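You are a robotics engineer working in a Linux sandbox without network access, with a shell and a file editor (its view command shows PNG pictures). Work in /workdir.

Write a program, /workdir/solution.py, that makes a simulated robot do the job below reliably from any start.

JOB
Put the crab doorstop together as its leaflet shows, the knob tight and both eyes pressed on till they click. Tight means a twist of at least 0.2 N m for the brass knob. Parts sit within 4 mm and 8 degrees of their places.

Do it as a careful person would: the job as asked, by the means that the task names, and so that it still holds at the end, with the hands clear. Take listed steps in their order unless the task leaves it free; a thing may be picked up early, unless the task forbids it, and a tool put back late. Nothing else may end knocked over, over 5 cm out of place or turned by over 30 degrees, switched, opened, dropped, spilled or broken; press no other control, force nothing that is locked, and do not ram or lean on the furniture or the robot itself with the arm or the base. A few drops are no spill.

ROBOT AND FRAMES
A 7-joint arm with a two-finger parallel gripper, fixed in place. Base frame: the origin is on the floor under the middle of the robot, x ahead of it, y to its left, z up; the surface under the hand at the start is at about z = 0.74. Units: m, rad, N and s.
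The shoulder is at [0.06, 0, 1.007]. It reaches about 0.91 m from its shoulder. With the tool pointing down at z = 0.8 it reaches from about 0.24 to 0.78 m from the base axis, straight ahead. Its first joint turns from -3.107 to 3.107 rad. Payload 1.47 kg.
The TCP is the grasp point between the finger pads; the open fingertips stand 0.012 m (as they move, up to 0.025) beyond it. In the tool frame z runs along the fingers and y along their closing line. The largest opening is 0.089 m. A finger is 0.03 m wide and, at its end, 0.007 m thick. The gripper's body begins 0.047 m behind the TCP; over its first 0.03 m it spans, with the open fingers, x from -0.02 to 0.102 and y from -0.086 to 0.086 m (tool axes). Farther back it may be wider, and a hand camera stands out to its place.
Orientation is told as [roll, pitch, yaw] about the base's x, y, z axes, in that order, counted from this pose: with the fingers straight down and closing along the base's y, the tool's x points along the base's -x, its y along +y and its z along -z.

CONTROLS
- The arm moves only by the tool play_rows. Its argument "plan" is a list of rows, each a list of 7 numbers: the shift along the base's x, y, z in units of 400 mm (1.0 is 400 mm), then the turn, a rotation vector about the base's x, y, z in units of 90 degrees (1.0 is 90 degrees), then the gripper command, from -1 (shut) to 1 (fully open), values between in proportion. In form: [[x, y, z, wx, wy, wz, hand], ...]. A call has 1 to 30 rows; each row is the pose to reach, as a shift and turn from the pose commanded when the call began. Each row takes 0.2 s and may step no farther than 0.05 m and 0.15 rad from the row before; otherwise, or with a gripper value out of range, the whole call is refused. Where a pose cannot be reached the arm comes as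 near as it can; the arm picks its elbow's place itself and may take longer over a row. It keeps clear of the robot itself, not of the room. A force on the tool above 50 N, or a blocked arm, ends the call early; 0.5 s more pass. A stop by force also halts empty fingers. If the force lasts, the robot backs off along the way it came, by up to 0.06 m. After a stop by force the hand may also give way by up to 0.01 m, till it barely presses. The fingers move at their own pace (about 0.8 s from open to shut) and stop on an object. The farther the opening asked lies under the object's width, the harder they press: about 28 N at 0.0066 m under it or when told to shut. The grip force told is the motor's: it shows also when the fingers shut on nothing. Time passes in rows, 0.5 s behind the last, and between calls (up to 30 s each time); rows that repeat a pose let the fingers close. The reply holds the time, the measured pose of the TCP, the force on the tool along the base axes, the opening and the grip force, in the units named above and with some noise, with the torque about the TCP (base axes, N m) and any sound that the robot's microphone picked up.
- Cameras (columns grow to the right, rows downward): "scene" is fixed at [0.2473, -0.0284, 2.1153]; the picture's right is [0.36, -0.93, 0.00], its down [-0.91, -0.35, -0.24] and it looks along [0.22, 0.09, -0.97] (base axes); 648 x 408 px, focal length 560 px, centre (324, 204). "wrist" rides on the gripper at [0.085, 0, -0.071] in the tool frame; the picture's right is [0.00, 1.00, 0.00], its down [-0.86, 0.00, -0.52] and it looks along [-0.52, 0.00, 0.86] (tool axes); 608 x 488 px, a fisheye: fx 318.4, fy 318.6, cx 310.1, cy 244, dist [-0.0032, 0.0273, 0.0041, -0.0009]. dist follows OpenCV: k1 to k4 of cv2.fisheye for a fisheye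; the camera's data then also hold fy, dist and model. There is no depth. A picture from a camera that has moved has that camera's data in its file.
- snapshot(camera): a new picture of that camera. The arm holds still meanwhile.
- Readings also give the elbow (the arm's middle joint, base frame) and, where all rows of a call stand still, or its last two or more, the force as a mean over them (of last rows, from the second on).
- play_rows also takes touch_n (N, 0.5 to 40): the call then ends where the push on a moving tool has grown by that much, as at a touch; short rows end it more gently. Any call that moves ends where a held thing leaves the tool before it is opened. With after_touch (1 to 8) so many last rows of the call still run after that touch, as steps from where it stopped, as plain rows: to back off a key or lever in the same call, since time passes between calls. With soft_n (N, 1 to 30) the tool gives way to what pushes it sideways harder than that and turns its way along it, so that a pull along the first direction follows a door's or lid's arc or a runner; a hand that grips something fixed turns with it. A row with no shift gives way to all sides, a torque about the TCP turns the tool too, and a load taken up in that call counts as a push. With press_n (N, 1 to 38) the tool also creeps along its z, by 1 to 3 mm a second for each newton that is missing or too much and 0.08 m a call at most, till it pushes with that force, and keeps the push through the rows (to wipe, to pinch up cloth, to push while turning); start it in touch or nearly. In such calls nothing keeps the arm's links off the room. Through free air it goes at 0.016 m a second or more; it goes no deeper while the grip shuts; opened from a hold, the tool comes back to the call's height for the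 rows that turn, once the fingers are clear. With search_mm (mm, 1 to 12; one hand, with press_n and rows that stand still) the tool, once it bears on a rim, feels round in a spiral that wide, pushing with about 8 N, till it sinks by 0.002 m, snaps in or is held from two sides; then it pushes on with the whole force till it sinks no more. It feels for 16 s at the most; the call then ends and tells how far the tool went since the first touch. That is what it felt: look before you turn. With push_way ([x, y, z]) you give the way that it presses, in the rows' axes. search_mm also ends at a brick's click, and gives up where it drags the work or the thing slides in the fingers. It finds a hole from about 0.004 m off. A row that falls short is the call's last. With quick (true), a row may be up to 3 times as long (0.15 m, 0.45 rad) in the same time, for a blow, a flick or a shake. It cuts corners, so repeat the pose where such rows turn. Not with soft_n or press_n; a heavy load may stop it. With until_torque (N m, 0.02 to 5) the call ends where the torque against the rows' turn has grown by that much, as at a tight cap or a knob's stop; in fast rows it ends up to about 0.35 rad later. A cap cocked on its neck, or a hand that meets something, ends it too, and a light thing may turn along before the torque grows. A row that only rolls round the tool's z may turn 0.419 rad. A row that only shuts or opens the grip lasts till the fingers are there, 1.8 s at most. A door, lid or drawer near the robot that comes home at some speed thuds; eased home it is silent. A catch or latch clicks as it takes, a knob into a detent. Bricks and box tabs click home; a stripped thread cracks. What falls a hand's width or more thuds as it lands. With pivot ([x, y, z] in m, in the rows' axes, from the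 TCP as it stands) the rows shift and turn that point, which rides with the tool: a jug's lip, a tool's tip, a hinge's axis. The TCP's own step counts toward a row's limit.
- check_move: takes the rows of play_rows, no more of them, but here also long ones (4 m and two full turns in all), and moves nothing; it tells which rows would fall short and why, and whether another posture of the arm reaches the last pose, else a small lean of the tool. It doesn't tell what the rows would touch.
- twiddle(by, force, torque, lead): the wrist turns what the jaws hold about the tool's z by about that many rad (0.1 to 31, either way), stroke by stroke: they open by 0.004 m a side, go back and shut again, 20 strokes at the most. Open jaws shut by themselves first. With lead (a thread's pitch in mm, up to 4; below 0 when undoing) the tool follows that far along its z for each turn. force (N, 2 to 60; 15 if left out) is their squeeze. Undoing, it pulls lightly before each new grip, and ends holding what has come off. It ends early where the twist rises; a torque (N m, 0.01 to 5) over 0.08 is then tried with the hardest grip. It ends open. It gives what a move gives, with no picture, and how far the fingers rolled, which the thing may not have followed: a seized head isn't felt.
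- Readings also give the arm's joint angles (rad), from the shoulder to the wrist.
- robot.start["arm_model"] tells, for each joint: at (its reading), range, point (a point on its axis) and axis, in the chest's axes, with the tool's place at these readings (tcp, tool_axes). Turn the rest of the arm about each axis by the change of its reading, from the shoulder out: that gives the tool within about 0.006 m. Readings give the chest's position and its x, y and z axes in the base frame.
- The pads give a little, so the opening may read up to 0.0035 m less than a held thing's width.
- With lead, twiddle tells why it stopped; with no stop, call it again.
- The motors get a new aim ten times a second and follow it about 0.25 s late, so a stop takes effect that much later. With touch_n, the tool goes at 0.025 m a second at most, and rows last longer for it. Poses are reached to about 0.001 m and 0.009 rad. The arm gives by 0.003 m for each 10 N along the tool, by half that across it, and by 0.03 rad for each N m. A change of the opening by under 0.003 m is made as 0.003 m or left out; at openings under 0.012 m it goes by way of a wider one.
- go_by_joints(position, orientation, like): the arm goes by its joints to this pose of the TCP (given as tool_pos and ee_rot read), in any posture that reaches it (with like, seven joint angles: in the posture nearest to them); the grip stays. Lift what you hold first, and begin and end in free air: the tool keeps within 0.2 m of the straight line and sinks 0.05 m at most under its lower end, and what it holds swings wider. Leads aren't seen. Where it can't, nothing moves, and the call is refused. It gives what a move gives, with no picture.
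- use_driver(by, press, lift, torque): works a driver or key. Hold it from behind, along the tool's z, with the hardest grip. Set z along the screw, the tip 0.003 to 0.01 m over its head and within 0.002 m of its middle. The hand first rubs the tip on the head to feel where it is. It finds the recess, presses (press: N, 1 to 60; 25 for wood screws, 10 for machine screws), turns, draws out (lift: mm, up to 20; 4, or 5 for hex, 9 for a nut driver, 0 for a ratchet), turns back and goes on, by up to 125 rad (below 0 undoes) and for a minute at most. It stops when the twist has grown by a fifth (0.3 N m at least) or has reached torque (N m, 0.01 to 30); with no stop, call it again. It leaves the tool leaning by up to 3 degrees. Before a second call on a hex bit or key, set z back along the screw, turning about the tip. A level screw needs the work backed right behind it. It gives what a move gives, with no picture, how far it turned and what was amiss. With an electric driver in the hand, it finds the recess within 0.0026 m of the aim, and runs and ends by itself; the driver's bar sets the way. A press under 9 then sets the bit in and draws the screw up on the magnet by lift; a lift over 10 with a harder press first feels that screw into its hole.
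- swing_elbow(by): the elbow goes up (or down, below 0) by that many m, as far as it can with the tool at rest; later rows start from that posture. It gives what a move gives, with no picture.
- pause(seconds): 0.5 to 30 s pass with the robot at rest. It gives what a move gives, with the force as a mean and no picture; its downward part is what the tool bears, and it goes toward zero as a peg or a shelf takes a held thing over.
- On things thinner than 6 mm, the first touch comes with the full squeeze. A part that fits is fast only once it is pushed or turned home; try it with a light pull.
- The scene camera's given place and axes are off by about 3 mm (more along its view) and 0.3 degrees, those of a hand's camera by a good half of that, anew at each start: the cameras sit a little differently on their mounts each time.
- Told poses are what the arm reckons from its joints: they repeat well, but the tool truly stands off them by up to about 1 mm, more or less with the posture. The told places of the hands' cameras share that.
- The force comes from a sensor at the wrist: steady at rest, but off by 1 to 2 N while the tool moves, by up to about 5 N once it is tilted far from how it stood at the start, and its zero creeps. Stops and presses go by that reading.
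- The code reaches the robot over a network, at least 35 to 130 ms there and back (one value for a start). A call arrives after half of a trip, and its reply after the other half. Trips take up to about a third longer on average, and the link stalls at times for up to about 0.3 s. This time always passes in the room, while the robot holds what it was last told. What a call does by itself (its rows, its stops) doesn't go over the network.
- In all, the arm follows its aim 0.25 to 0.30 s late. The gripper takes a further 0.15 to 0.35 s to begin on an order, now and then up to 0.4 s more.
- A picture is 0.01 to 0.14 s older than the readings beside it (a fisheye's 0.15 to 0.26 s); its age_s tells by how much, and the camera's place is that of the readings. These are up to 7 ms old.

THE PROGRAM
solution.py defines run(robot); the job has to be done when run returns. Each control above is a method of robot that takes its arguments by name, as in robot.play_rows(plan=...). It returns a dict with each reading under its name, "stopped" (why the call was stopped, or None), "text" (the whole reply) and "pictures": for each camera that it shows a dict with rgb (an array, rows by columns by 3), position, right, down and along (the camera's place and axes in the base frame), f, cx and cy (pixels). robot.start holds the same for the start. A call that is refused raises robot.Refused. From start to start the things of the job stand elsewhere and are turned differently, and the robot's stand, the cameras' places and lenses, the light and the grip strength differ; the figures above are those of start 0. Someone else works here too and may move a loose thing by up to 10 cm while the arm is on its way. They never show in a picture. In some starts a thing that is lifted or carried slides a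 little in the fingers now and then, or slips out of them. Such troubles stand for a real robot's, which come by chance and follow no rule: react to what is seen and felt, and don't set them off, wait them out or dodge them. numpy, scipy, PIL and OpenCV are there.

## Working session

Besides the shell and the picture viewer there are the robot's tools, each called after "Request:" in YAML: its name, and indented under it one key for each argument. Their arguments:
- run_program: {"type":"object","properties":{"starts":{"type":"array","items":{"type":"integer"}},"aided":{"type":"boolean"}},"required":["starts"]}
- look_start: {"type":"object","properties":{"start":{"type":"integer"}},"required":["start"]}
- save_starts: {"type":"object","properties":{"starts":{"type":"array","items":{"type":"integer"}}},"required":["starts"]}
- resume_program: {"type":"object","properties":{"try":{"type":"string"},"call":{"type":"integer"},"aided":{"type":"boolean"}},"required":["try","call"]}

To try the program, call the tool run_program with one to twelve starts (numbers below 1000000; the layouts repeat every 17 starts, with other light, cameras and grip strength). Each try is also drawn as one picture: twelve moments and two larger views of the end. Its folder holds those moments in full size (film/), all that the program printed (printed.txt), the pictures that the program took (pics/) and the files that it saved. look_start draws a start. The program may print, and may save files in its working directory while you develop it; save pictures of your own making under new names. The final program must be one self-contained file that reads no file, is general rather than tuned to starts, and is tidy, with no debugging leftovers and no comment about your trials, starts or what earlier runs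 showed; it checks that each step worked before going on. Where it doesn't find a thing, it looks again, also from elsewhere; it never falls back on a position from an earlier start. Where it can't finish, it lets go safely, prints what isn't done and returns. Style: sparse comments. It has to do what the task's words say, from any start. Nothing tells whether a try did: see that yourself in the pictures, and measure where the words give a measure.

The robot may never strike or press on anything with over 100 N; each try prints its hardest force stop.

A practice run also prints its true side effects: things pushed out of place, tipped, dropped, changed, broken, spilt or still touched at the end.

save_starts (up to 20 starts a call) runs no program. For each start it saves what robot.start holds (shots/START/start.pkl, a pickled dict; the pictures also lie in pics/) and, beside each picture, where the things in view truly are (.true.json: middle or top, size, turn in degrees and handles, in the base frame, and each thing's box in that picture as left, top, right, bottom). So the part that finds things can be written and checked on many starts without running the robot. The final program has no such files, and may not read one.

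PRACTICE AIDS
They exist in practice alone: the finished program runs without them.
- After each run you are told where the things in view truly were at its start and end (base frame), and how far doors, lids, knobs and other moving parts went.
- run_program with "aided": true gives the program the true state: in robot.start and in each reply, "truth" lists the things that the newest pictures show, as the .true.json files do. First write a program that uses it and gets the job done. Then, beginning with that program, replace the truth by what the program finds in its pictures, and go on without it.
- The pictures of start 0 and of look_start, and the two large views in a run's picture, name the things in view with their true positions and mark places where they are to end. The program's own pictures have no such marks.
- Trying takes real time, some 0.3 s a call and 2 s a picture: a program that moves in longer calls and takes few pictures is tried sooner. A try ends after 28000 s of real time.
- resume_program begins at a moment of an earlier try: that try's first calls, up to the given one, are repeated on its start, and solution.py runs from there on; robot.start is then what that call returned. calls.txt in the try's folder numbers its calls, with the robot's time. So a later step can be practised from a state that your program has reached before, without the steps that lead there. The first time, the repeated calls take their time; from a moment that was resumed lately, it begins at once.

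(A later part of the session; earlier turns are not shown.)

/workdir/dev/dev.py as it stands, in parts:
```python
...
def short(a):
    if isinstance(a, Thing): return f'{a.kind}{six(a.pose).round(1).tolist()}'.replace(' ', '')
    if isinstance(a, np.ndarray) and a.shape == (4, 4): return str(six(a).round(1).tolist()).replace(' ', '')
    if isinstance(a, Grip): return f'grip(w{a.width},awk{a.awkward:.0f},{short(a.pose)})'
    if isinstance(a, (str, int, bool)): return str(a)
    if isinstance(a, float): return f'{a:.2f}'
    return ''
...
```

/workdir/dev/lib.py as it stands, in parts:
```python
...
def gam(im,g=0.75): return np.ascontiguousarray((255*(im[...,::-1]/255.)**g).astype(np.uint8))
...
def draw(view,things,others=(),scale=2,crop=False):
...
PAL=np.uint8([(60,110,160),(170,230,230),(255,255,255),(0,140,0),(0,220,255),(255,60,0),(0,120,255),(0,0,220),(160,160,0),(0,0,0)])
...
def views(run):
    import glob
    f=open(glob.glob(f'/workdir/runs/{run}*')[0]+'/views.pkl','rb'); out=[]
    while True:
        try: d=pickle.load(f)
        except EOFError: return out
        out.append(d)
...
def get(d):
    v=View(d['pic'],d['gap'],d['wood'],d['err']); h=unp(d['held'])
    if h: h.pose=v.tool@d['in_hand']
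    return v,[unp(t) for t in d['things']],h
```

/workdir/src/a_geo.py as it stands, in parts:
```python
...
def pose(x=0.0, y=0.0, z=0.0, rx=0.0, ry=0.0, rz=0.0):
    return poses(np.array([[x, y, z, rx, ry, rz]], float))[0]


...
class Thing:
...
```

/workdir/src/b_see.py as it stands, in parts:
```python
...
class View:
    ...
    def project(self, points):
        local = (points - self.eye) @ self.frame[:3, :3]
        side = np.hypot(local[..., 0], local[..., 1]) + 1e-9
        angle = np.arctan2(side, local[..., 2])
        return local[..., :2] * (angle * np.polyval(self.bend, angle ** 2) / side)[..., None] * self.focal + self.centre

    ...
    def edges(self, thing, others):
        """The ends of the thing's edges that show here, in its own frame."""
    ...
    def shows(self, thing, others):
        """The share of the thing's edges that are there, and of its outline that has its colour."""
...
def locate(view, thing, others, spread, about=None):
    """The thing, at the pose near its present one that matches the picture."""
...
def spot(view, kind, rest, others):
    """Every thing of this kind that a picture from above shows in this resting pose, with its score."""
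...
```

```bash
cd /workdir; dev/s.sh 017 150 26
```

```text
== 017_start0
[  1     3] go_by_joints {'position': [0.45, 0.0, 1.0], 'orientation': [0.0, 0.0, 3.141592653589793], 'like': [0, -0.3, 0, 1.9, 0, 1.3, 0]} z 259.8 F 
[ 21    33] slide_belly [699.6,40.1,-0.0,-0.0,0.0,-90.1]
[201   324]   INJECT drop pincer[617.7,-162.2,101.3,-0.0,0.0,-154.6]
[203   327]   TROUBLE the arm stopped: injected slip
[218   348]    go_by_joints {'position': [0.45, 0.0, 1.0], 'orientation': [0.0, 0.0, 3.141592653589793], 'like': [0, -0.3, 0, 1.9, 0, 1.3, 0]} z 259.9
[227   363]   seek pincer [ 564.34 -181.1    15.  ] v 36 pincer[612.4,-166.8,44.5,33.8,6.2,-157.4] [24.3   0.91  0.89  0.86]
[294   467]   INJECT drop shell[726.7,292.4,87.6,-0.4,0.2,-89.6]
[296   472]   TROUBLE the arm stopped: injected slip
[318   504]   seek shell [718.47 289.83  15.  ] v 51 shell[729.7,293.2,0.0,0.0,0.0,-89.1] [0.   0.91 0.94 0.87]
[349   559]   INJECT drop knob[700.4,39.2,86.8,-0.1,0.1,-0.4]
[351   563]   TROUBLE the arm stopped: injected slip
[360   580]   go_by_joints {'position': [0.45, 0.0, 1.0], 'orientation': [0.0, 0.0, 3.141592653589793], 'like': [0, -0.3, 0, 1.9, 0, 1.3, 0]} z 259.6 
[375   602]   seek knob [722.86  38.35  15.  ] v 61 NONE None
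[385   624]   seek knob [722.17  87.81  15.  ] v 64 knob[704.5,40.4,62.6,16.8,-13.6,-77.0] [20.    0.58  0.54  0.62]
[389   637]  TROUBLE the brass knob is not where it was
[403   657]    go_by_joints {'position': [0.45, 0.0, 1.0], 'orientation': [0.0, 0.0, 3.141592653589793], 'like': [0, -0.3, 0, 1.9, 0, 1.3, 0]} z 259.3
[412   674]   seek knob [723.44  38.65  15.  ] v 71 knob[703.4,42.3,63.9,16.8,-6.0,-39.1] [17.51  0.54  0.75  0.62]
[416   685]  TROUBLE the brass knob is not where it was
[439   720]   seek knob [723.31  38.38  15.  ] v 78 knob[701.2,40.0,62.1,0.9,-0.5,-55.3] [0.95 0.87 0.67 0.81]
[452   744]  TROUBLE the brass knob is caught
[551  1053] cpu 66
The crab doorstop is together.
== 017_start1
[ 21    33] slide_belly [694.8,25.2,0.0,-0.0,-0.0,-90.1]
[ 34    59] shift knob[776.9,-82.4,-0.0,-0.0,0.0,-0.2] grip(w31,awk7,[-0.9,1.6,28.7,152.6,-88.1,9.3]) [748.0,-152.0,0.0,0.0,0.0,-0.2]
[179   289]   INJECT drop paddle[576.7,233.1,100.9,-0.5,-0.3,169.7]
[180   291]   play_rows {} z 125.3 F [ 0.3  0.5 -0.1] Tz 0.0 gap 0.0256 heard: thud
[181   293]   TROUBLE the arm stopped: injected slip
[205   334]   seek paddle [447.75 285.01  15.  ] v 32 paddle[409.9,314.3,10.8,-84.8,35.1,-35.8] [89.77  0.89  0.95  0.91]
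[205   334] shift paddle[409.9,314.3,10.8,-84.8,35.1,-35.8] grip(w14,awk21,[19.0,-18.9,7.0,-90.0,0.0,0.0]) [477.7,407.4,8.2,-13.8,119.1,-118.7]
[225   373] shift paddle[477.7,407.4,8.2,-13.8,119.1,-118.7] grip(w40.5,awk36,[70.9,-19.7,20.4,97.4,-120.4,-72.1]) [476.5,400.5,2.1,-22.2,-2.8,-164.0]
[236   396]   play_rows {} z 124.8 F [ 0.4  1.1 -1.3] Tz -0.1 gap 0.042 out of reach, approached as far as the arm can: row 18 (row 18: joint 6, 7 at 
[236   396]   J7 [0.672, 1.138, 0.988, 1.244, 1.7, -1.648, -3.061]
[236   396]   TROUBLE the arm stopped: out of reach
[238   399]  play_rows {'touch_n': 8} z 137.0 F [ 0.5  1.  -1.3] Tz -0.11 gap 0.042 out of reach, approached as far as the arm can: row 4 (row 4: join
[238   399]  J7 [0.665, 1.115, 0.998, 1.251, 1.712, -1.66, -3.068]
[239   402]   play_rows {} z 195.1 F [ 0.5  0.8 -1.3] Tz -0.08 gap 0.042 out of reach, approached as far as the arm can: row 10 (row 10: joint 7 at it
[239   402]   J7 [-0.634, -0.019, 0.913, 2.194, 2.608, -0.513, -3.07]
[239   402]   TROUBLE the arm stopped: out of reach
[249   415]  shift paddle[479.0,406.8,8.7,-13.0,119.5,-119.1] grip(w40.5,awk36,[70.9,-19.7,20.4,97.4,-120.4,-72.1]) [476.6,400.0,2.1,-22.3,-2.7,-164.8
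[250   420]    play_rows {} z 131.1 F [ 0.1  1.2 -0.6] Tz -0.08 gap 0.042 out of reach, approached as far as the arm can: row 16 (row 16: joint 6, 7 a
[250   420]    J7 [0.726, 1.129, 0.89, 1.154, 1.761, -1.651, -3.054]
[250   420]    TROUBLE the arm stopped: out of reach
[252   422]  play_rows {'touch_n': 8} z 144.7 F [ 0.1  1.3 -1.3] Tz -0.11 gap 0.042 out of reach, approached as far as the arm can: row 4 (row 4: join
[252   422]  J7 [0.719, 1.105, 0.901, 1.159, 1.772, -1.665, -3.065]
[253   425]   play_rows {} z 200.2 F [ 0.3  0.9 -1.3] Tz -0.08 gap 0.042 out of reach, approached as far as the arm can: row 10 (row 10: joint 7 at it
[253   425]   J7 [-0.494, -0.01, 0.721, 2.168, 2.634, -0.518, -3.077]
[253   425]   TROUBLE the arm stopped: out of reach
[263   440]  shift paddle[479.0,406.8,8.7,-13.0,119.5,-119.1] grip(w40.5,awk36,[70.9,-19.7,20.4,97.4,-120.4,-72.1]) [476.6,400.0,2.1,-22.3,-2.7,-164.8
Stopped: the arm stopped: out of reach. Not fitted: swimming paddle, swimming paddle, pincer, pincer, carapace, brass knob, eye, eye
== 017_start2
[  1     3] go_by_joints {'position': [0.45, 0.0, 1.0], 'orientation': [0.0, 0.0, 3.141592653589793], 'like': [0, -0.3, 0, 1.9, 0, 1.3, 0]} z 259.6 F 
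[ 51    87]   INJECT drop leg[609.0,-21.9,100.0,-0.1,-0.0,-144.2]
[ 53    90]   TROUBLE the arm stopped: injected slip
[ 68   112]    go_by_joints {'position': [0.45, 0.0, 1.0], 'orientation': [0.0, 0.0, 3.141592653589793], 'like': [0, -0.3, 0, 1.9, 0, 1.3, 0]} z 259.7
[ 77   126]   seek leg [620.59 -40.77  15.  ] v 13 leg[658.6,-14.1,16.1,37.7,-152.3,8.2] [156.34   0.84   0.8    0.91]
[ 77   126] shift leg[658.6,-14.1,16.1,37.7,-152.3,8.2] grip(w10.5,awk40,[79.2,22.6,-9.0,22.5,-43.7,90.2]) [626.9,31.7,8.2,29.1,-111.9,-112.6]
[ 87   144]   TROUBLE the fingers did not get the walking leg
[108   181]   seek leg [626.36 -34.3   15.  ] v 20 leg[660.2,-15.6,16.1,36.2,-152.7,7.9] [156.39   0.87   0.75   0.95]
[108   181] shift leg[660.2,-15.6,16.1,36.2,-152.7,7.9] grip(w10.5,awk40,[79.2,22.6,-9.0,22.5,-43.7,90.2]) [627.1,30.9,8.2,28.1,-112.7,-113.3]
[117   198]   TROUBLE the fingers did not get the walking leg
[131   224]    go_by_joints {'position': [0.45, 0.0, 1.0], 'orientation': [0.0, 0.0, 3.141592653589793], 'like': [0, -0.3, 0, 1.9, 0, 1.3, 0]} z 259.8
[140   239]   seek leg [626.96 -34.21  15.  ] v 27 leg[660.3,-16.1,16.5,35.7,-152.9,7.0] [156.58   0.82   0.75   0.95]
[140   239] shift leg[660.3,-16.1,16.5,35.7,-152.9,7.0] grip(w10.5,awk40,[79.2,22.6,-9.0,22.5,-43.7,90.2]) [627.1,30.7,8.2,27.9,-112.8,-113.5]
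[148   255]   TROUBLE the fingers did not get the walking leg
[169   291]   seek leg [626.96 -36.35  15.  ] v 34 leg[661.6,-18.8,16.0,33.2,-152.9,7.1] [156.08   0.9    0.7    0.95]
[169   291] shift leg[661.6,-18.8,16.0,33.2,-152.9,7.1] grip(w10.5,awk40,[79.2,22.6,-9.0,22.5,-43.7,90.2]) [608.7,41.0,8.2,4.5,123.8,123.7]
[179   308]   TROUBLE the fingers did not get the walking leg
[202   347]   seek leg [626.86 -36.3   15.  ] v 41 leg[662.2,-18.5,16.0,32.8,-153.4,6.9] [156.45   0.9    0.72   0.94]
[202   347] shift leg[662.2,-18.5,16.0,32.8,-153.4,6.9] grip(w10.5,awk40,[79.2,22.6,-9.0,22.5,-43.7,90.2]) [608.6,40.8,8.2,4.8,123.7,123.5]
[212   365]   TROUBLE the fingers did not get the walking leg
[233   401]   seek leg [628.18 -36.5   15.  ] v 48 leg[663.0,-19.7,16.1,31.7,-153.0,6.6] [155.91   0.9    0.73   0.91]
[233   401] shift leg[663.0,-19.7,16.1,31.7,-153.0,6.6] grip(w10.5,awk40,[79.2,22.6,-9.0,22.5,-43.7,90.2]) [608.4,40.4,8.2,5.6,123.3,123.2]
[243   419]   TROUBLE the fingers did not get the walking leg
[266   459]   seek leg [628.75 -36.57  15.  ] v 55 leg[663.1,-19.6,16.1,31.7,-153.5,6.8] [156.36   0.9    0.71   0.96]
[266   459] shift leg[663.1,-19.6,16.1,31.7,-153.5,6.8] grip(w10.5,awk40,[79.2,22.6,-9.0,22.5,-43.7,90.2]) [608.4,40.3,8.2,5.7,123.2,123.1]
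[276   477]   TROUBLE the fingers did not get the walking leg
Stopped: the fingers did not get the walking leg. Not fitted: walking leg, walking leg, walking leg, walking leg, walking leg, swimming paddle, swimming paddle, pincer, pincer, carapace, brass knob, e
== 017_start4
[  1     4] go_by_joints {'position': [0.45, 0.0, 1.0], 'orientation': [0.0, 0.0, 3.141592653589793], 'like': [0, -0.3, 0, 1.9, 0, 1.3, 0]} z 259.9 F 
[ 21    36] slide_belly [689.8,25.1,-0.0,-0.0,-0.0,-90.1]
[ 34    64] shift shell[670.7,260.5,-0.0,-0.0,0.0,-90.5] grip(w38,awk0,[-0.0,0.0,34.4,0.0,180.0,0.0]) [683.6,296.2,0.0,-0.0,-0.0,-120.5]
[ 82   140]   INJECT drop leg[525.9,-120.8,55.4,-0.0,0.0,-167.9]
[ 84   144]   TROUBLE the arm stopped: injected slip
[ 95   161]  shift leg[525.9,-121.7,21.9,-0.0,0.0,-167.9] grip(w12,awk0,[34.0,0.0,24.5,0.0,180.0,0.0]) [478.5,-64.6,1.5,-15.4,-1.6,-167.3]
[233   384]   INJECT drop paddle[590.2,-206.0,100.5,-0.1,0.1,-144.5]
[235   388]   TROUBLE the arm stopped: injected slip
[244   404]   go_by_joints {'position': [0.45, 0.0, 1.0], 'orientation': [0.0, 0.0, 3.141592653589793], 'like': [0, -0.3, 0, 1.9, 0, 1.3, 0]} z 259.6 
[259   428]   seek paddle [ 526.89 -223.27   15.  ] v 40 paddle[566.1,-211.2,37.8,-38.1,120.6,125.2] [90.57  0.87  0.88  0.9 ]
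[259   428] shift paddle[566.1,-211.2,37.8,-38.1,120.6,125.2] grip(w40.5,awk36,[69.4,20.7,18.7,31.6,91.4,-100.2]) [615.8,-227.1,8.2,77.1,-56.3,-58.2]
[277   464] shift paddle[615.8,-227.1,8.2,77.1,-56.3,-58.2] grip(w40.5,awk36,[70.9,19.7,20.4,-97.4,-120.4,72.1]) [629.4,-296.2,2.1,14.3,-10.7,105.6]
[288   489]   play_rows {} z 119.3 F [ 0.  -0.2 -1.6] Tz 0.02 gap 0.0 heard: thud | stopped in row 19: the held thing left the tool
[288   489]   TROUBLE the arm stopped: stopped in row 19: the held thing left the tool; the commanded pose is now the measured one
[311   527]   seek paddle [ 584.74 -253.83   15.  ] v 49 paddle[547.0,-254.5,40.2,91.3,28.8,-11.7] [95.52  0.86  0.92  0.89]
[311   527] shift paddle[547.0,-254.5,40.2,91.3,28.8,-11.7] grip(w14,awk21,[17.0,18.8,7.0,-6.5,124.2,-124.2]) [634.4,-210.9,8.2,75.6,-59.3,-61.1]
[332   572] shift paddle[634.4,-210.9,8.2,75.6,-59.3,-61.1] grip(w40.5,awk36,[70.9,19.7,20.4,-97.4,-120.4,72.1]) [627.2,-270.6,2.1,5.7,-14.7,42.1]
[343   595]   TROUBLE the arm stopped: stopped in row 7: the held thing left the tool; the commanded pose is now the measured one
[368   641]   seek paddle [ 642.72 -308.4    15.  ] v 58 paddle[618.4,-352.3,8.2,79.4,49.6,47.6] [90.    0.89  0.73  0.88]
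[368   641] shift paddle[618.4,-352.3,8.2,79.4,49.6,47.6] grip(w14,awk21,[19.0,18.9,7.0,0.0,-127.3,127.3]) [650.3,-346.2,8.2,49.3,92.8,91.5]
[387   678] shift paddle[650.3,-346.2,8.2,49.3,92.8,91.5] grip(w40.5,awk36,[70.9,19.7,20.4,-97.4,-120.4,72.1]) [637.5,-329.5,2.1,12.4,-11.9,92.0]
[473   819]   INJECT drop shell[683.0,296.3,36.5,0.0,0.0,-120.8]
[475   823]   TROUBLE the arm stopped: injected slip
[490   847]    go_by_joints {'position': [0.45, 0.0, 1.0], 'orientation': [0.0, 0.0, 3.141592653589793], 'like': [0, -0.3, 0, 1.9, 0, 1.3, 0]} z 259.5
[499   862]   seek shell [672.65 293.41  15.  ] v 78 shell[681.9,296.6,0.0,-0.0,-0.0,-121.0] [0.   0.92 0.84 0.8 ]
[571  1147]   TROUBLE the arm stopped: stopped in row 8: the held thing left the tool; the commanded pose is now the measured one
The crab doorstop is together.
== 017_start5
[  1     3] go_by_joints {'position': [0.45, 0.0, 1.0], 'orientation': [0.0, 0.0, 3.141592653589793], 'like': [0, -0.3, 0, 1.9, 0, 1.3, 0]} z 259.4 F 
[ 21    34] shift shell[740.2,246.1,0.0,0.0,-0.0,-95.2] grip(w38,awk7,[1.9,0.0,36.1,-0.0,-173.0,-0.0]) [731.6,296.3,0.0,-0.0,-0.0,-125.2]
[ 39    65] shift knob[794.6,-95.0,-0.0,-0.0,0.0,0.3] grip(w31,awk7,[-1.8,0.0,28.7,179.7,-0.0,11.0]) [748.0,-152.0,0.0,0.0,0.0,0.3]
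[106   174]   INJECT drop leg[635.7,207.5,99.7,-0.2,-0.2,179.3]
[107   175]   play_rows {} z 125.1 F [-0.2  0.2 -0.3] Tz -0.01 gap 0.0264 heard: thud
[108   177]   TROUBLE the arm stopped: injected slip
[123   200]    go_by_joints {'position': [0.45, 0.0, 1.0], 'orientation': [0.0, 0.0, 3.141592653589793], 'like': [0, -0.3, 0, 1.9, 0, 1.3, 0]} z 259.9
[132   214]   seek leg [513.38 327.53  15.  ] v 20 leg[559.2,336.1,8.2,22.0,-116.8,-117.3] [90.    0.86  0.81  0.87]
[142   236]   seek leg [514.7 331.6  15. ] v 23 NONE None
[152   255]   seek leg [501.96 213.42  15.  ] v 26 leg[465.6,183.3,11.1,-88.3,-19.3,18.1] [89.91  0.93  0.93  0.8 ]
[162   278]   seek paddle [521.76 279.13  15.  ] v 29 paddle[565.3,288.5,30.6,36.9,-118.6,-122.7] [90.59  0.89  0.84  0.94]
[162   278] shift leg[559.2,336.1,8.2,22.0,-116.8,-117.3] grip(w11.5,awk29,[45.9,22.7,23.0,-97.4,-120.4,72.1]) [526.7,369.8,1.5,15.5,-1.4,169.2]
[182   316] shift leg[465.6,183.3,11.1,-88.3,-19.3,18.1] grip(w14,awk28,[8.5,-18.9,7.0,-90.0,0.0,0.0]) [437.8,169.9,8.2,-57.5,-86.1,87.5]
[201   348] shift leg[437.8,169.9,8.2,-57.5,-86.1,87.5] grip(w11.5,awk29,[45.9,-22.7,23.0,97.4,-120.4,-72.1]) [440.5,179.2,1.5,13.2,-4.3,143.4]
[301   510] shift paddle[565.3,288.5,30.6,36.9,-118.6,-122.7] grip(w44,awk25,[58.3,16.6,6.1,-8.7,125.2,-125.0]) [528.4,367.3,8.2,23.2,-116.0,-116.5]
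[319   538] shift paddle[528.4,367.3,8.2,23.2,-116.0,-116.5] grip(w40.5,awk36,[70.9,19.7,20.4,-97.4,-120.4,72.1]) [523.3,372.2,2.1,-21.3,-4.0,-157.5]
[423   710]   INJECT drop shell[725.4,169.6,87.5,-0.5,-0.4,-107.6]
[425   714]   TROUBLE the arm stopped: injected slip
[434   730]   go_by_joints {'position': [0.45, 0.0, 1.0], 'orientation': [0.0, 0.0, 3.141592653589793], 'like': [0, -0.3, 0, 1.9, 0, 1.3, 0]} z 259.7 
[449   752]   seek shell [687.69 248.82  15.  ] v 70 shell[696.3,250.8,10.9,-10.5,3.2,-130.9] [8.73 0.92 0.89 0.85]
[459   773]   INJECT drop shell[696.0,250.9,87.7,-10.5,3.1,-131.0]
[461   777]   TROUBLE the arm stopped: injected slip
[476   799]    go_by_joints {'position': [0.45, 0.0, 1.0], 'orientation': [0.0, 0.0, 3.141592653589793], 'like': [0, -0.3, 0, 1.9, 0, 1.3, 0]} z 259.8
[485   815]   seek shell [689.37 247.2   15.  ] v 77 shell[697.9,249.2,10.9,-10.5,3.2,-131.7] [8.68 0.87 0.88 0.84]
[593  1161] cpu 64
The crab doorstop is together.
== 017_start8
[ 39    67] slide_belly [735.1,25.1,-0.0,0.0,0.0,-90.1]
[ 41    74]   go_by_joints {'position': [0.45, 0.0, 1.0], 'orientation': [0.0, 0.0, 3.141592653589793], 'like': [0, -0.3, 0, 1.9, 0, 1.3, 0]} z 259.9 
[ 54    92] shift shell[753.5,282.9,-0.0,-0.0,0.0,-98.8] grip(w52,awk14,[-0.0,-3.6,35.6,-119.8,-119.8,-14.7]) [747.6,295.8,0.0,0.0,0.0,-68.8]
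[137   227]   TROUBLE the arm stopped: stopped in row 5: the held thing left the tool; the commanded pose is now the measured one
[159   263]   seek leg [619.04 268.08  15.  ] v 28 leg[654.9,270.2,30.7,9.5,-10.3,-176.5] [9.07 0.96 0.79 0.92]
[169   285]   seek eye [565.88 422.14  15.  ] v 31 NONE None
[179   304]   seek eye [609.3  409.37  15.  ] v 34 NONE None
[189   326]   seek eye [606.27 352.96  15.  ] v 37 NONE None
[199   348]   seek eye [651.57 343.33  15.  ] v 40 NONE None
[209   370]   seek eye [594.59 463.8   15.  ] v 43 NONE None
[219   390]   seek eye [676.86 310.32  15.  ] v 46 NONE None
[248   440]  TROUBLE the fingers did not get the walking leg
[256   458]   go_by_joints {'position': [0.45, 0.0, 1.0], 'orientation': [0.0, 0.0, 3.141592653589793], 'like': [0, -0.3, 0, 1.9, 0, 1.3, 0]} z 259.9 
[271   481]   seek leg [619.51 268.17  15.  ] v 59 leg[655.0,270.1,31.1,9.6,-10.4,-176.7] [9.16 0.99 0.84 0.92]
[281   504]   seek eye [609.04 339.11  15.  ] v 62 NONE None
[291   526]   seek eye [567.4  423.16  15.  ] v 65 NONE None
[301   546]   seek eye [607.19 410.03  15.  ] v 68 NONE None
[311   568]   seek eye [655.31 315.47  15.  ] v 71 NONE None
[321   591]   seek eye [590.89 454.69  15.  ] v 74 NONE None
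[331   610]   seek eye [650.94 353.14  15.  ] v 77 NONE None
[361   661]  TROUBLE the fingers did not get the walking leg
[369   677]   go_by_joints {'position': [0.45, 0.0, 1.0], 'orientation': [0.0, 0.0, 3.141592653589793], 'like': [0, -0.3, 0, 1.9, 0, 1.3, 0]} z 259.8 
[384   700]   seek leg [619.08 268.4   15.  ] v 90 leg[655.3,270.2,30.2,8.9,-10.9,-176.5] [9.15 1.   0.89 0.94]
[394   723]   seek eye [566.75 422.93  15.  ] v 93 NONE None
[404   742]   seek eye [604.27 352.8   15.  ] v 96 NONE None
[414   764]   seek eye [608.63 409.89  15.  ] v 99 NONE None
Stopped: the arm stopped: out of reach. Not fitted: pincer, carapace, brass knob, eye, eye
```

```bash
cd /workdir; ls -l --time-style=full-iso solution.py runs/017_*/printed.txt runs/017_*/trace.txt | awk '{print $7,$9}' | cut -c1-8,19-; sed -n '/^\[ 77 /,/^\[ 88 /p' runs/017_start2/trace.txt | cut -c1-210 | head -20; echo; grep -nE "TROUBLE|lose|seek [^e]|shift|J7" runs/017_start8/trace.txt | cut -c1-190 | head -50
```

```text
10:11:13 runs/017_start0/printed.txt
10:11:13 runs/017_start0/trace.txt
10:00:18 runs/017_start1/printed.txt
10:00:22 runs/017_start1/trace.txt
09:59:17 runs/017_start2/printed.txt
09:59:25 runs/017_start2/trace.txt
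10:16:39 runs/017_start4/printed.txt
10:16:39 runs/017_start4/trace.txt
10:12:52 runs/017_start5/printed.txt
10:12:52 runs/017_start5/trace.txt
10:31:52 runs/017_start8/printed.txt
10:32:11 runs/017_start8/trace.txt
09:51:44 solution.py
[ 77   126]   seek leg [620.59 -40.77  15.  ] v 13 leg[658.6,-14.1,16.1,37.7,-152.3,8.2] [156.34   0.84   0.8    0.91]
[ 77   126]   found belly[718.9,38.7,0.4,0.0,-0.0,-90.0] leaflet[848.1,38.3,0.0,0.0,0.0,0.0] board[643.6,340.7,0.0,0.0,0.0,171.8] board[521.5,-97.7,0.0,-0.0,-0.0,-173.3] leg[525.7,-132.2,22.0,-0.0,-0.0,-174.0] 
[ 77   126] shift leg[658.6,-14.1,16.1,37.7,-152.3,8.2] grip(w10.5,awk40,[79.2,22.6,-9.0,22.5,-43.7,90.2]) [626.9,31.7,8.2,29.1,-111.9,-112.6]
[ 77   126]  pick leg[658.6,-14.1,16.1,37.7,-152.3,8.2] grip(w10.5,awk40,[79.2,22.6,-9.0,22.5,-43.7,90.2])
[ 80   134]   v16 pick leg[659.9,-15.1,15.9,37.3,-152.3,8.1] d [-0.75  1.54 -0.27 -0.   -0.07 -0.32] shows [0.93 0.94] 71
[ 84   140]   play_rows {'touch_n': 6} z 55.1 F [-0.4  0.1 -0.2] Tz 0.04 gap 0.0179 
[ 87   144]   lose leg[659.9,-15.1,15.9,37.3,-152.3,8.1]
[ 87   144]   TROUBLE the fingers did not get the walking leg
[ 87   144] recover
[ 89   149]  play_rows {'touch_n': 8} z 150.4 F [-0.4  0.2 -0.2] Tz 0.03 gap 0.0184 
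[ 90   151]  survey
[ 99   164]   v18 track_crab belly[719.0,38.8,0.2,0.0,-0.0,-90.0] d [-0.05  0.07  0.17  0.    0.    0.01] shows [0.88 0.95] 220
[ 99   164]   look_round  135
[108   181]   seek leg [626.36 -34.3   15.  ] v 20 leg[660.2,-15.6,16.1,36.2,-152.7,7.9] [156.39   0.87   0.75   0.95]
[108   181]   found belly[719.0,38.8,0.2,0.0,-0.0,-90.0] leaflet[847.9,37.0,0.0,0.0,0.0,0.0] board[643.6,340.7,0.0,0.0,0.0,171.8] board[521.5,-97.7,0.0,-0.0,-0.0,-173.3] leg[525.7,-132.2,22.0,-0.0,-0.0,-174.0] 
[108   181] shift leg[660.2,-15.6,16.1,36.2,-152.7,7.9] grip(w10.5,awk40,[79.2,22.6,-9.0,22.5,-43.7,90.2]) [627.1,30.9,8.2,28.1,-112.7,-113.3]
[108   181]  pick leg[660.2,-15.6,16.1,36.2,-152.7,7.9] grip(w10.5,awk40,[79.2,22.6,-9.0,22.5,-43.7,90.2])
[111   189]   v23 pick leg[661.4,-16.6,15.8,36.1,-152.6,8.0] d [-0.63  1.38 -0.28  0.01 -0.08 -0.04] shows [0.89 0.96] 71
[114   194]   play_rows {'touch_n': 6} z 56.4 F [-0.3  0.1 -0.2] Tz 0.04 gap 0.0184 
[117   198]   lose leg[661.4,-16.6,15.8,36.1,-152.6,8.0]

13:[ 54    92] shift shell[753.5,282.9,-0.0,-0.0,0.0,-98.8] grip(w52,awk14,[-0.0,-3.6,35.6,-119.8,-119.8,-14.7]) [747.6,295.8,0.0,0.0,0.0,-68.8]
63:[137   227]   TROUBLE the arm stopped: stopped in row 5: the held thing left the tool; the commanded pose is now the measured one
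65:[138   228]  lose leg[652.0,243.9,101.5,-0.2,0.2,174.9]
69:[150   246]   lose eye[620.2,356.4,0.0,0.0,0.0,-0.0]
71:[159   263]   seek leg [619.04 268.08  15.  ] v 28 leg[654.9,270.2,30.7,9.5,-10.3,-176.5] [9.07 0.96 0.79 0.92]
89:[248   440]  lose leg[655.1,269.8,30.7,9.5,-10.3,-176.1]
90:[248   440]  TROUBLE the fingers did not get the walking leg
97:[271   481]   seek leg [619.51 268.17  15.  ] v 59 leg[655.0,270.1,31.1,9.6,-10.4,-176.7] [9.16 0.99 0.84 0.92]
115:[361   661]  lose leg[655.2,269.8,31.1,9.7,-10.2,-175.8]
116:[361   661]  TROUBLE the fingers did not get the walking leg
123:[384   700]   seek leg [619.08 268.4   15.  ] v 90 leg[655.3,270.2,30.2,8.9,-10.9,-176.5] [9.15 1.   0.89 0.94]
168:[517   948]   TROUBLE the arm stopped: injected slip
170:[518   950]  lose leg[722.8,130.7,101.0,0.1,0.1,101.6]
176:[541   988]   seek leg [706.67 184.14  15.  ] v 127 leg[745.3,162.4,8.2,-50.5,-93.8,95.0] [90.    0.84  0.79  0.95]
190:[620  1151] shift leg[745.3,162.4,8.2,-50.5,-93.8,95.0] grip(w14,awk28,[8.5,-18.9,7.0,-90.0,0.0,0.0]) [688.9,214.5,8.2,-3.7,124.2,-124.1]
200:[640  1186] shift leg[688.9,214.5,8.2,-3.7,124.2,-124.1] grip(w11.5,awk29,[45.9,-22.7,23.0,97.4,-120.4,-72.1]) [601.0,188.2,1.5,-13.3,-4.2,-144.6]
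262:[755  1383]   TROUBLE the arm stopped: injected slip
267:[758  1390]   TROUBLE the arm stopped: stopped in row 8: the held thing left the tool; the commanded pose is now the measured one
270:[759  1391]  lose pincer[591.7,-200.3,226.7,-48.1,-0.4,173.3]
276:[782  1432]   seek pincer [ 481.   -283.04   15.  ] v 174 pincer[531.4,-273.7,8.2,0.8,126.3,-126.2] [90.    0.78  0.84  0.8 ]
291:[861  1596] shift pincer[531.4,-273.7,8.2,0.8,126.3,-126.2] grip(w57.3,awk36,[81.1,-19.3,30.7,-104.1,124.7,68.9]) [517.8,-319.5,16.0,0.0,0.0,150.6]
318:[909  1684]   TROUBLE the arm stopped: injected slip
320:[910  1685]  lose pincer[691.9,66.5,100.4,-0.0,-0.2,150.3]
325:[931  1718]   seek pincer [571.9  118.97  15.  ] v 210 pincer[621.8,101.3,8.2,-30.4,-111.0,111.7] [90.    0.85  0.82  0.77]
340:[1011  1885] shift pincer[621.8,101.3,8.2,-30.4,-111.0,111.7] grip(w57.3,awk36,[81.1,-19.3,30.7,-104.1,124.7,68.9]) [580.5,46.8,16.0,0.0,0.0,120.8]
347:[1021  1906]   TROUBLE the arm stopped: stopped in row 19: the held thing left the tool; the commanded pose is now the measured one
349:[1022  1907]  lose pincer[580.7,46.8,40.9,-0.0,0.3,121.1]
356:[1045  1947]   seek pincer [592.05  65.07  15.  ] v 241 pincer[611.1,8.1,8.2,50.4,91.7,90.5] [90.    0.75  0.77  0.83]
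370:[1123  2105] shift pincer[611.1,8.1,8.2,50.4,91.7,90.5] grip(w58,awk18,[58.0,14.6,13.0,5.4,124.7,-124.7]) [620.2,26.0,8.2,-2.7,127.1,127.1]
379:[1143  2138] shift pincer[620.2,26.0,8.2,-2.7,127.1,127.1] grip(w57.3,awk36,[81.1,19.3,30.7,104.1,124.7,-68.9]) [619.9,40.8,16.0,-0.0,-0.0,-179.0]
394:[1169  2185]   TROUBLE the arm stopped: stopped in row 7: the held thing left the tool; the commanded pose is now the measured one
396:[1170  2186]  lose pincer[683.8,64.9,99.7,0.4,-0.0,153.4]
402:[1191  2222]   seek pincer [581.14  18.36  15.  ] v 276 pincer[635.9,13.0,8.2,-20.9,-117.5,117.9] [90.    0.82  0.9   0.86]
416:[1270  2380] shift pincer[635.9,13.0,8.2,-20.9,-117.5,117.9] grip(w57.3,awk36,[81.1,-19.3,30.7,-104.1,124.7,68.9]) [619.0,33.3,16.0,-0.0,-0.0,-168.8]
433:[1300  2434]   TROUBLE the arm stopped: out of reach
440:[1311  2449]  shift pincer[619.8,34.2,18.2,-5.2,0.4,-169.2] grip(w14,awk0,[34.0,0.0,24.4,0.0,180.0,0.0]) [619.1,33.0,16.0,-0.0,-0.0,-169.2]
453:[1330  2478]   TROUBLE the arm stopped: out of reach
460:[1341  2493]  shift pincer[620.6,33.9,15.8,-0.0,-0.0,-169.4] grip(w14,awk0,[34.0,0.0,24.4,0.0,180.0,0.0]) [619.1,32.8,16.0,-0.0,-0.0,-169.4]
471:[1360  2522]   TROUBLE the arm stopped: out of reach
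478:[1371  2536]  shift pincer[619.9,32.6,15.8,-0.0,-0.0,-169.5] grip(w14,awk0,[34.0,0.0,24.4,0.0,180.0,0.0]) [619.1,32.7,16.0,-0.0,-0.0,-169.5]
490:[1390  2564]   TROUBLE the arm stopped: out of reach
497:[1401  2578]  shift pincer[619.0,33.7,15.8,-0.0,-0.0,-169.8] grip(w14,awk0,[34.0,0.0,24.4,0.0,180.0,0.0]) [619.2,32.5,16.0,-0.0,-0.0,-169.8]
508:[1416  2602]   TROUBLE the arm stopped: out of reach
510:[1418  2604] shift pincer[619.5,32.9,15.9,-0.0,-0.0,-169.4] grip(w14,awk0,[34.0,0.0,24.4,0.0,180.0,0.0]) [619.1,32.8,16.0,-0.0,-0.0,-169.4]
```

```bash
cd /workdir; sed -n '1,8p;84,89p;422,434p' runs/017_start8/trace.txt | cut -c1-420; cd dev; cat > t15.py <<'E'
exec(open("lib.py").read())
ims=[]
for run,k in (('017_start2',16),('017_start2',13),('017_start8',3),('017_start8',28)):
    v,th,h=get(views(run)[k]); ims.append(draw(v,[t for t in th if t.kind in('leg','eye')],th,scale=1.3))
cv2.imwrite('/workdir/v/a.png',np.vstack([np.hstack(ims[:2]),np.hstack(ims[2:])]))
E
python t15.py
```

```text
[  1     4] go_by_joints {'position': [0.45, 0.0, 1.0], 'orientation': [0.0, 0.0, 3.141592653589793], 'like': [0, -0.3, 0, 1.9, 0, 1.3, 0]} z 260.1 F [ 0.5 -0.3  0.1] Tz 0.0 gap 0.0888 
[  1     4] recover
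[  3     6]  begin
[ 12    16]   look_round  112
[ 21    35]   mount error [-0.38  0.21 -0.48 -0.09  0.17  0.  ] belly [720.14  40.07  -0.     0.     0.   -90.05]
[ 39    67]   found belly[720.1,40.1,-0.0,0.0,0.0,-90.1] leaflet[850.4,41.2,0.0,0.0,0.0,0.0] board[653.1,-159.7,0.0,-0.0,-0.0,-168.3] board[636.9,336.1,0.0,-0.0,-0.0,-176.6] leg[660.1,-193.8,22.0,0.0,0.0,-169.3] leg[639.0,-91.6,22.0,-0.0,-0.0,-167.9] leg[641.1,265.9,22.0,-0.0,0.0,-177.2] leg[653.0,-160.0,22.0,-0.0,0.0,-168.6] leg[632.5,405.8,22.0,-0.0,0.0,-176.8] leg[636.9,336.3,22.0,0.0,0.0,-176.6] paddle[635.2,371.
[ 39    67] slide_belly [735.1,25.1,-0.0,0.0,0.0,-90.1]
[ 39    67]  pick belly[720.1,40.1,-0.0,0.0,0.0,-90.1] grip(w8,awk0,[0.0,0.0,70.5,127.3,127.3,-0.0])
[233   418]   go_by_joints {'position': [0.45, 0.0, 1.0], 'orientation': [0.0, 0.0, 3.141592653589793], 'like': [0, -0.3, 0, 1.9, 0, 1.3, 0]} z 260.5 F [ 0.  -0.3  0.1] Tz 0.01 gap 0.0888 
[239   426]   found belly[731.5,32.3,-0.0,0.0,-0.0,-91.3] leaflet[849.6,41.4,0.0,0.0,0.0,0.0] board[653.1,-159.7,0.0,-0.0,-0.0,-168.3] board[636.9,336.1,0.0,-0.0,-0.0,-176.6] leg[660.1,-193.8,22.0,0.0,0.0,-169.3] leg[632.5,405.8,22.0,-0.0,0.0,-176.8] leg[636.9,336.3,22.0,0.0,0.0,-176.6] paddle[635.2,371.1,22.0,-0.0,0.0,-176.9] paddle[667.3,-227.8,22.0,-0.0,0.0,-167.4] pincer[638.6,301.3,22.0,0.0,-0.0,-176.2] pincer[6
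[239   426] pick leg[654.9,270.2,30.7,9.5,-10.3,-176.5] grip(w12,awk0,[34.0,0.0,24.5,0.0,180.0,0.0])
[242   430]  v55 pick leg[655.1,269.8,30.7,9.5,-10.3,-176.1] d [-0.16  0.42  0.01  0.    0.01  0.39] shows [1.   0.88] 14
[246   437]  play_rows {'touch_n': 6} z 55.4 F [ 0.  -0.2  0.8] Tz 0.0 gap 0.0204 stopped in row 11: touch
[248   440]  lose leg[655.1,269.8,30.7,9.5,-10.3,-176.1]
[1281  2401]  set_down [619.0,33.3,16.0,-0.0,-0.0,-168.8]
[1284  2407]   v304 track_held pincer[618.4,32.5,39.3,-1.1,2.8,-169.7] d [ 0.13 -0.28 -0.15  1.09  0.93  1.04] shows [0.81 0.98] 79
[1288  2413]   play_rows {'touch_n': 3} z 47.6 F [0.2 0.1 1. ] Tz -0.04 gap 0.0583 stopped in row 9: touch
[1290  2416] pick pincer[619.0,33.3,16.0,-0.0,-0.0,-168.8] grip(w14,awk0,[34.0,0.0,24.4,0.0,180.0,0.0])
[1293  2422]  v305 pick pincer[619.4,33.9,15.9,-0.0,-0.0,-168.5] d [-0.45 -0.43 -0.14 -0.   -0.02  0.28] shows [0.65 0.91] 20
[1293  2422]  v305 pick pincer[619.8,34.2,18.2,-5.2,0.4,-169.2] d [-0.87 -0.68  2.18 -0.62 -3.44 -0.47] shows [0.8  0.81] 30
[1297  2428]  play_rows {'touch_n': 6} z 45.2 F [0.1 0.4 0.8] Tz 0.0 gap 0.0235 
[1299  2432]  play_rows {'touch_n': 10} z 56.7 F [ 0.   0.5 -0.5] Tz -0.01 gap 0.0139 
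[1299  2432] mount pincer [-34.0,-40.0,16.0,-0.0,-0.0,-118.0]
[1299  2432]  lower [-34.0,-40.0,16.0,-0.0,-0.0,-118.0] 
[1300  2434]   play_rows {} z 125.1 F [ 0.4  0.2 -0.4] Tz -0.01 gap 0.0139 out of reach, approached as far as the arm can: row 6 (row 6: joint 6 at its end (1 is at the shoulder); short by 0.011 m and 0.087 rad)
[1300  2434]   TROUBLE the arm stopped: out of reach
[1300  2434] recover
```

View /workdir/v/a.png

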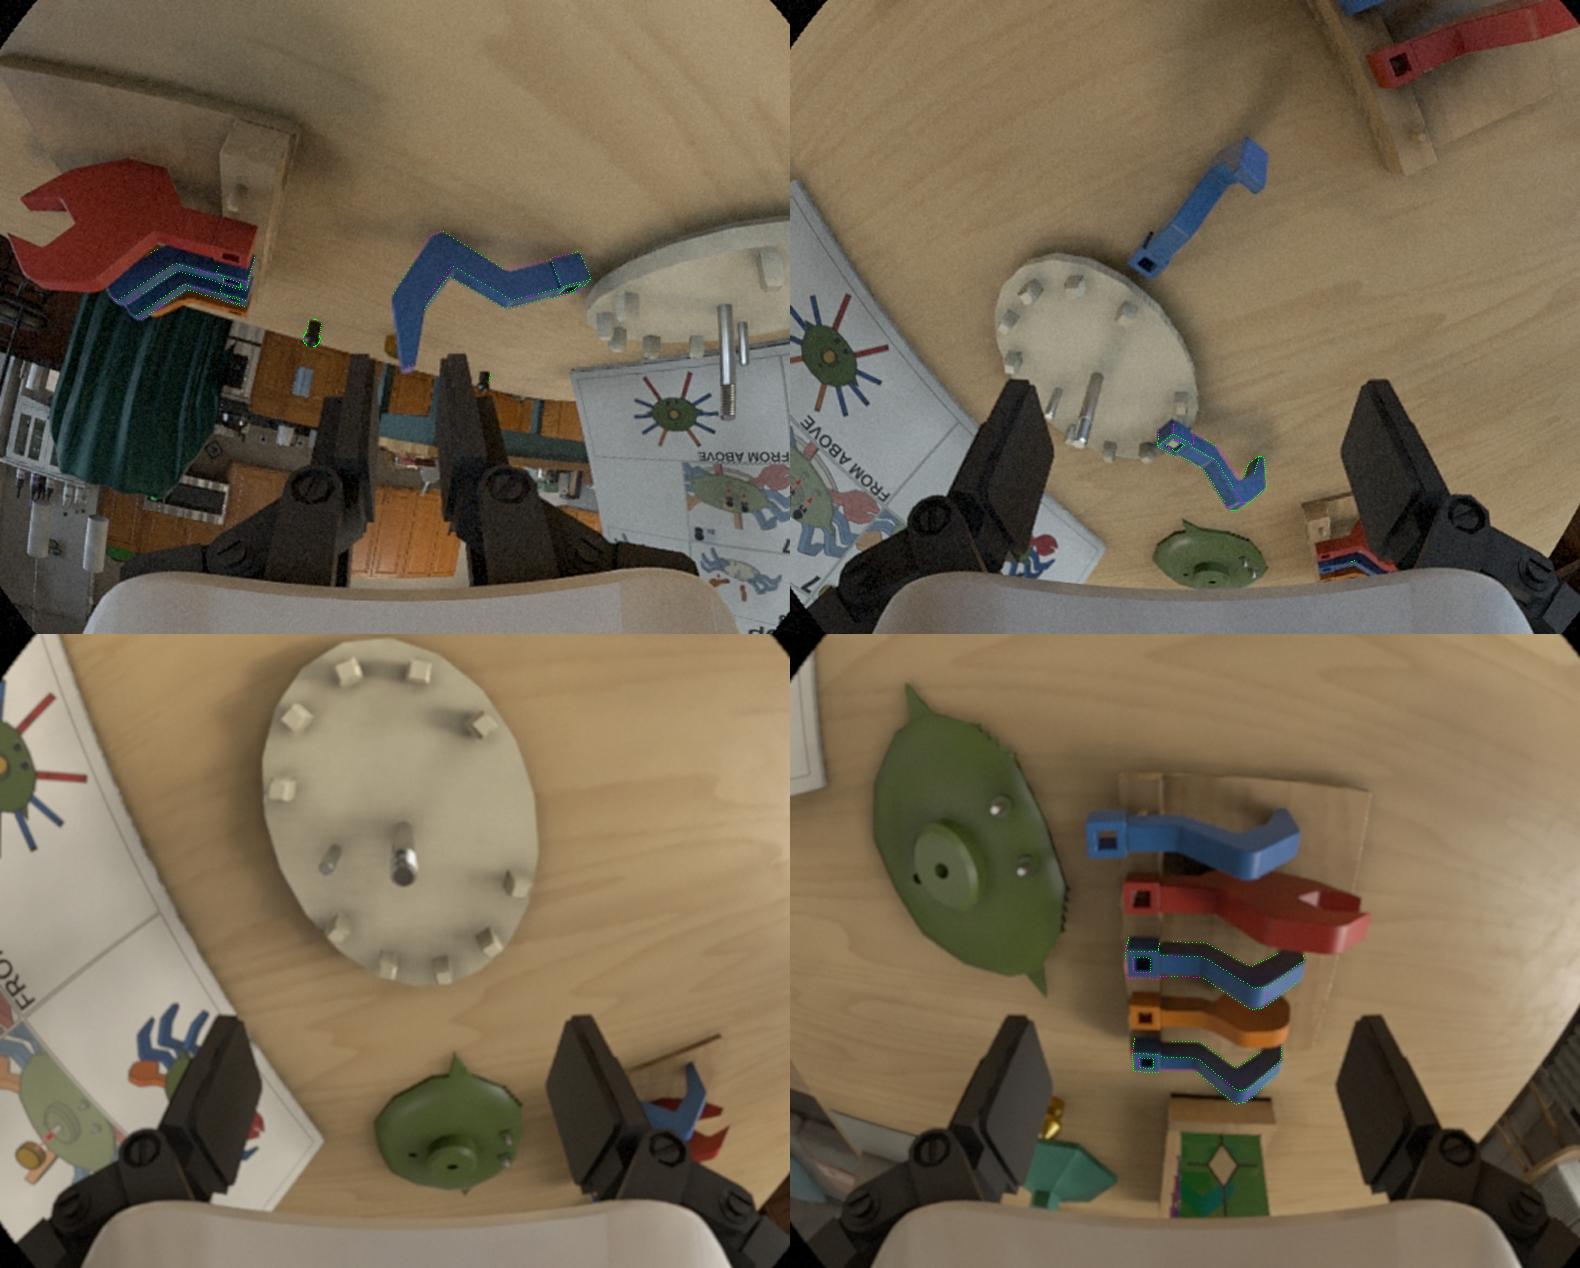

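```bash
cd /workdir/dev; cat > t15.py <<'E'
exec(open("lib.py").read())
V=views('017_start8'); ims=[]
th=get(V[13])[1]; print([short(t) for t in th if t.kind=='eye'])
for k in (0,7,8,9):
    v,_,h=get(V[k]); v.frame=v.told@V[13]['err']
    o=[t for t in th if t.kind not in('eye','board')]
    print(k,v.eye,[(round(m,2),short(t)) for m,t in spot(v,'eye',pose(),o)])
    for p in ((714,-215),(716,-273)):
        t=locate(v,Thing('eye',pose(*p)),o,(2.5,2.5,.01,.01,.01,.01)); print('   ',short(t),v.shows(t,o),len(v.edges(t,o)))
    x,y=v.project(np.array([715,-245,10.])).astype(int); x=np.clip(x,70,530); y=np.clip(y,70,400)
    ims.append(np.vstack([cv2.resize(im[y-70:y+70,x-70:x+70],(390,390),interpolation=cv2.INTER_NEAREST) for im in (gam(v.rgb),PAL[v.labels])]))
cv2.imwrite('/workdir/v/a.png',np.hstack(ims))
E
python t15.py
```

```text
['eye[715.7,-272.4,-0.0,-0.0,-0.0,-0.1]', 'eye[620.2,356.4,0.0,0.0,0.0,-0.0]']
0 [ 585.59 -199.12  335.38] [(1.16, 'eye[715.7,-272.4,-0.0,-0.0,-0.0,-0.1]')]
v <module> eye[713.8,-214.9,-0.0,-0.0,-0.0,-0.0] d [-0.24  0.12 -0.   -0.   -0.   -0.  ] shows [0.87 0.95] 31
    eye[713.8,-214.9,-0.0,-0.0,-0.0,-0.0] (0.8709677419354839, 0.9540229885057471) 31
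v <module> eye[715.8,-272.5,-0.0,-0.0,-0.0,-0.0] d [-0.23  0.53 -0.   -0.   -0.   -0.  ] shows [0.94 0.97] 31
    eye[715.8,-272.5,-0.0,-0.0,-0.0,-0.0] (0.9354838709677419, 0.9698795180722891) 31
7 [689.58   2.08 300.88] [(1.21, 'eye[715.9,-272.8,-0.0,-0.0,-0.0,-0.3]')]
v <module> eye[714.1,-214.9,-0.0,-0.0,-0.0,0.0] d [ 0.08  0.12 -0.   -0.   -0.    0.  ] shows [0.9  0.96] 29
    eye[714.1,-214.9,-0.0,-0.0,-0.0,0.0] (0.896551724137931, 0.9558823529411765) 29
v <module> eye[715.9,-272.8,-0.0,-0.0,-0.0,-0.0] d [-0.12  0.17 -0.   -0.   -0.   -0.  ] shows [0.96 0.96] 23
    eye[715.9,-272.8,-0.0,-0.0,-0.0,-0.0] (0.9565217391304348, 0.9558011049723757) 23
8 [ 679.79 -229.32  290.39] [(1.13, 'eye[715.7,-272.6,-0.0,-0.0,-0.0,0.0]')]
v <module> eye[717.2,-213.9,0.0,0.0,-0.0,0.0] d [ 3.2   1.09  0.    0.   -0.    0.  ] shows [0.5  0.69] 24
    eye[717.2,-213.9,0.0,0.0,-0.0,0.0] (0.5, 0.6923076923076923) 24
v <module> eye[715.7,-272.7,-0.0,-0.0,-0.0,0.0] d [-0.31  0.3  -0.   -0.   -0.    0.  ] shows [0.93 0.94] 27
    eye[715.7,-272.7,-0.0,-0.0,-0.0,0.0] (0.9259259259259259, 0.9419642857142857) 27
9 [ 479.29 -118.92  300.78] [(1.16, 'eye[714.8,-272.6,-0.0,-0.0,-0.0,-0.2]')]
v <module> eye[713.1,-215.1,-0.0,-0.0,-0.0,0.0] d [-0.94 -0.12 -0.   -0.   -0.    0.  ] shows [0.93 1.  ] 28
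    eye[713.1,-215.1,-0.0,-0.0,-0.0,0.0] (0.9285714285714286, 1.0) 28
v <module> eye[715.0,-272.7,-0.0,-0.0,-0.0,-0.0] d [-1.02  0.31 -0.   -0.   -0.   -0.  ] shows [0.9 1. ] 21
    eye[715.0,-272.7,-0.0,-0.0,-0.0,-0.0] (0.9047619047619048, 1.0) 21
```

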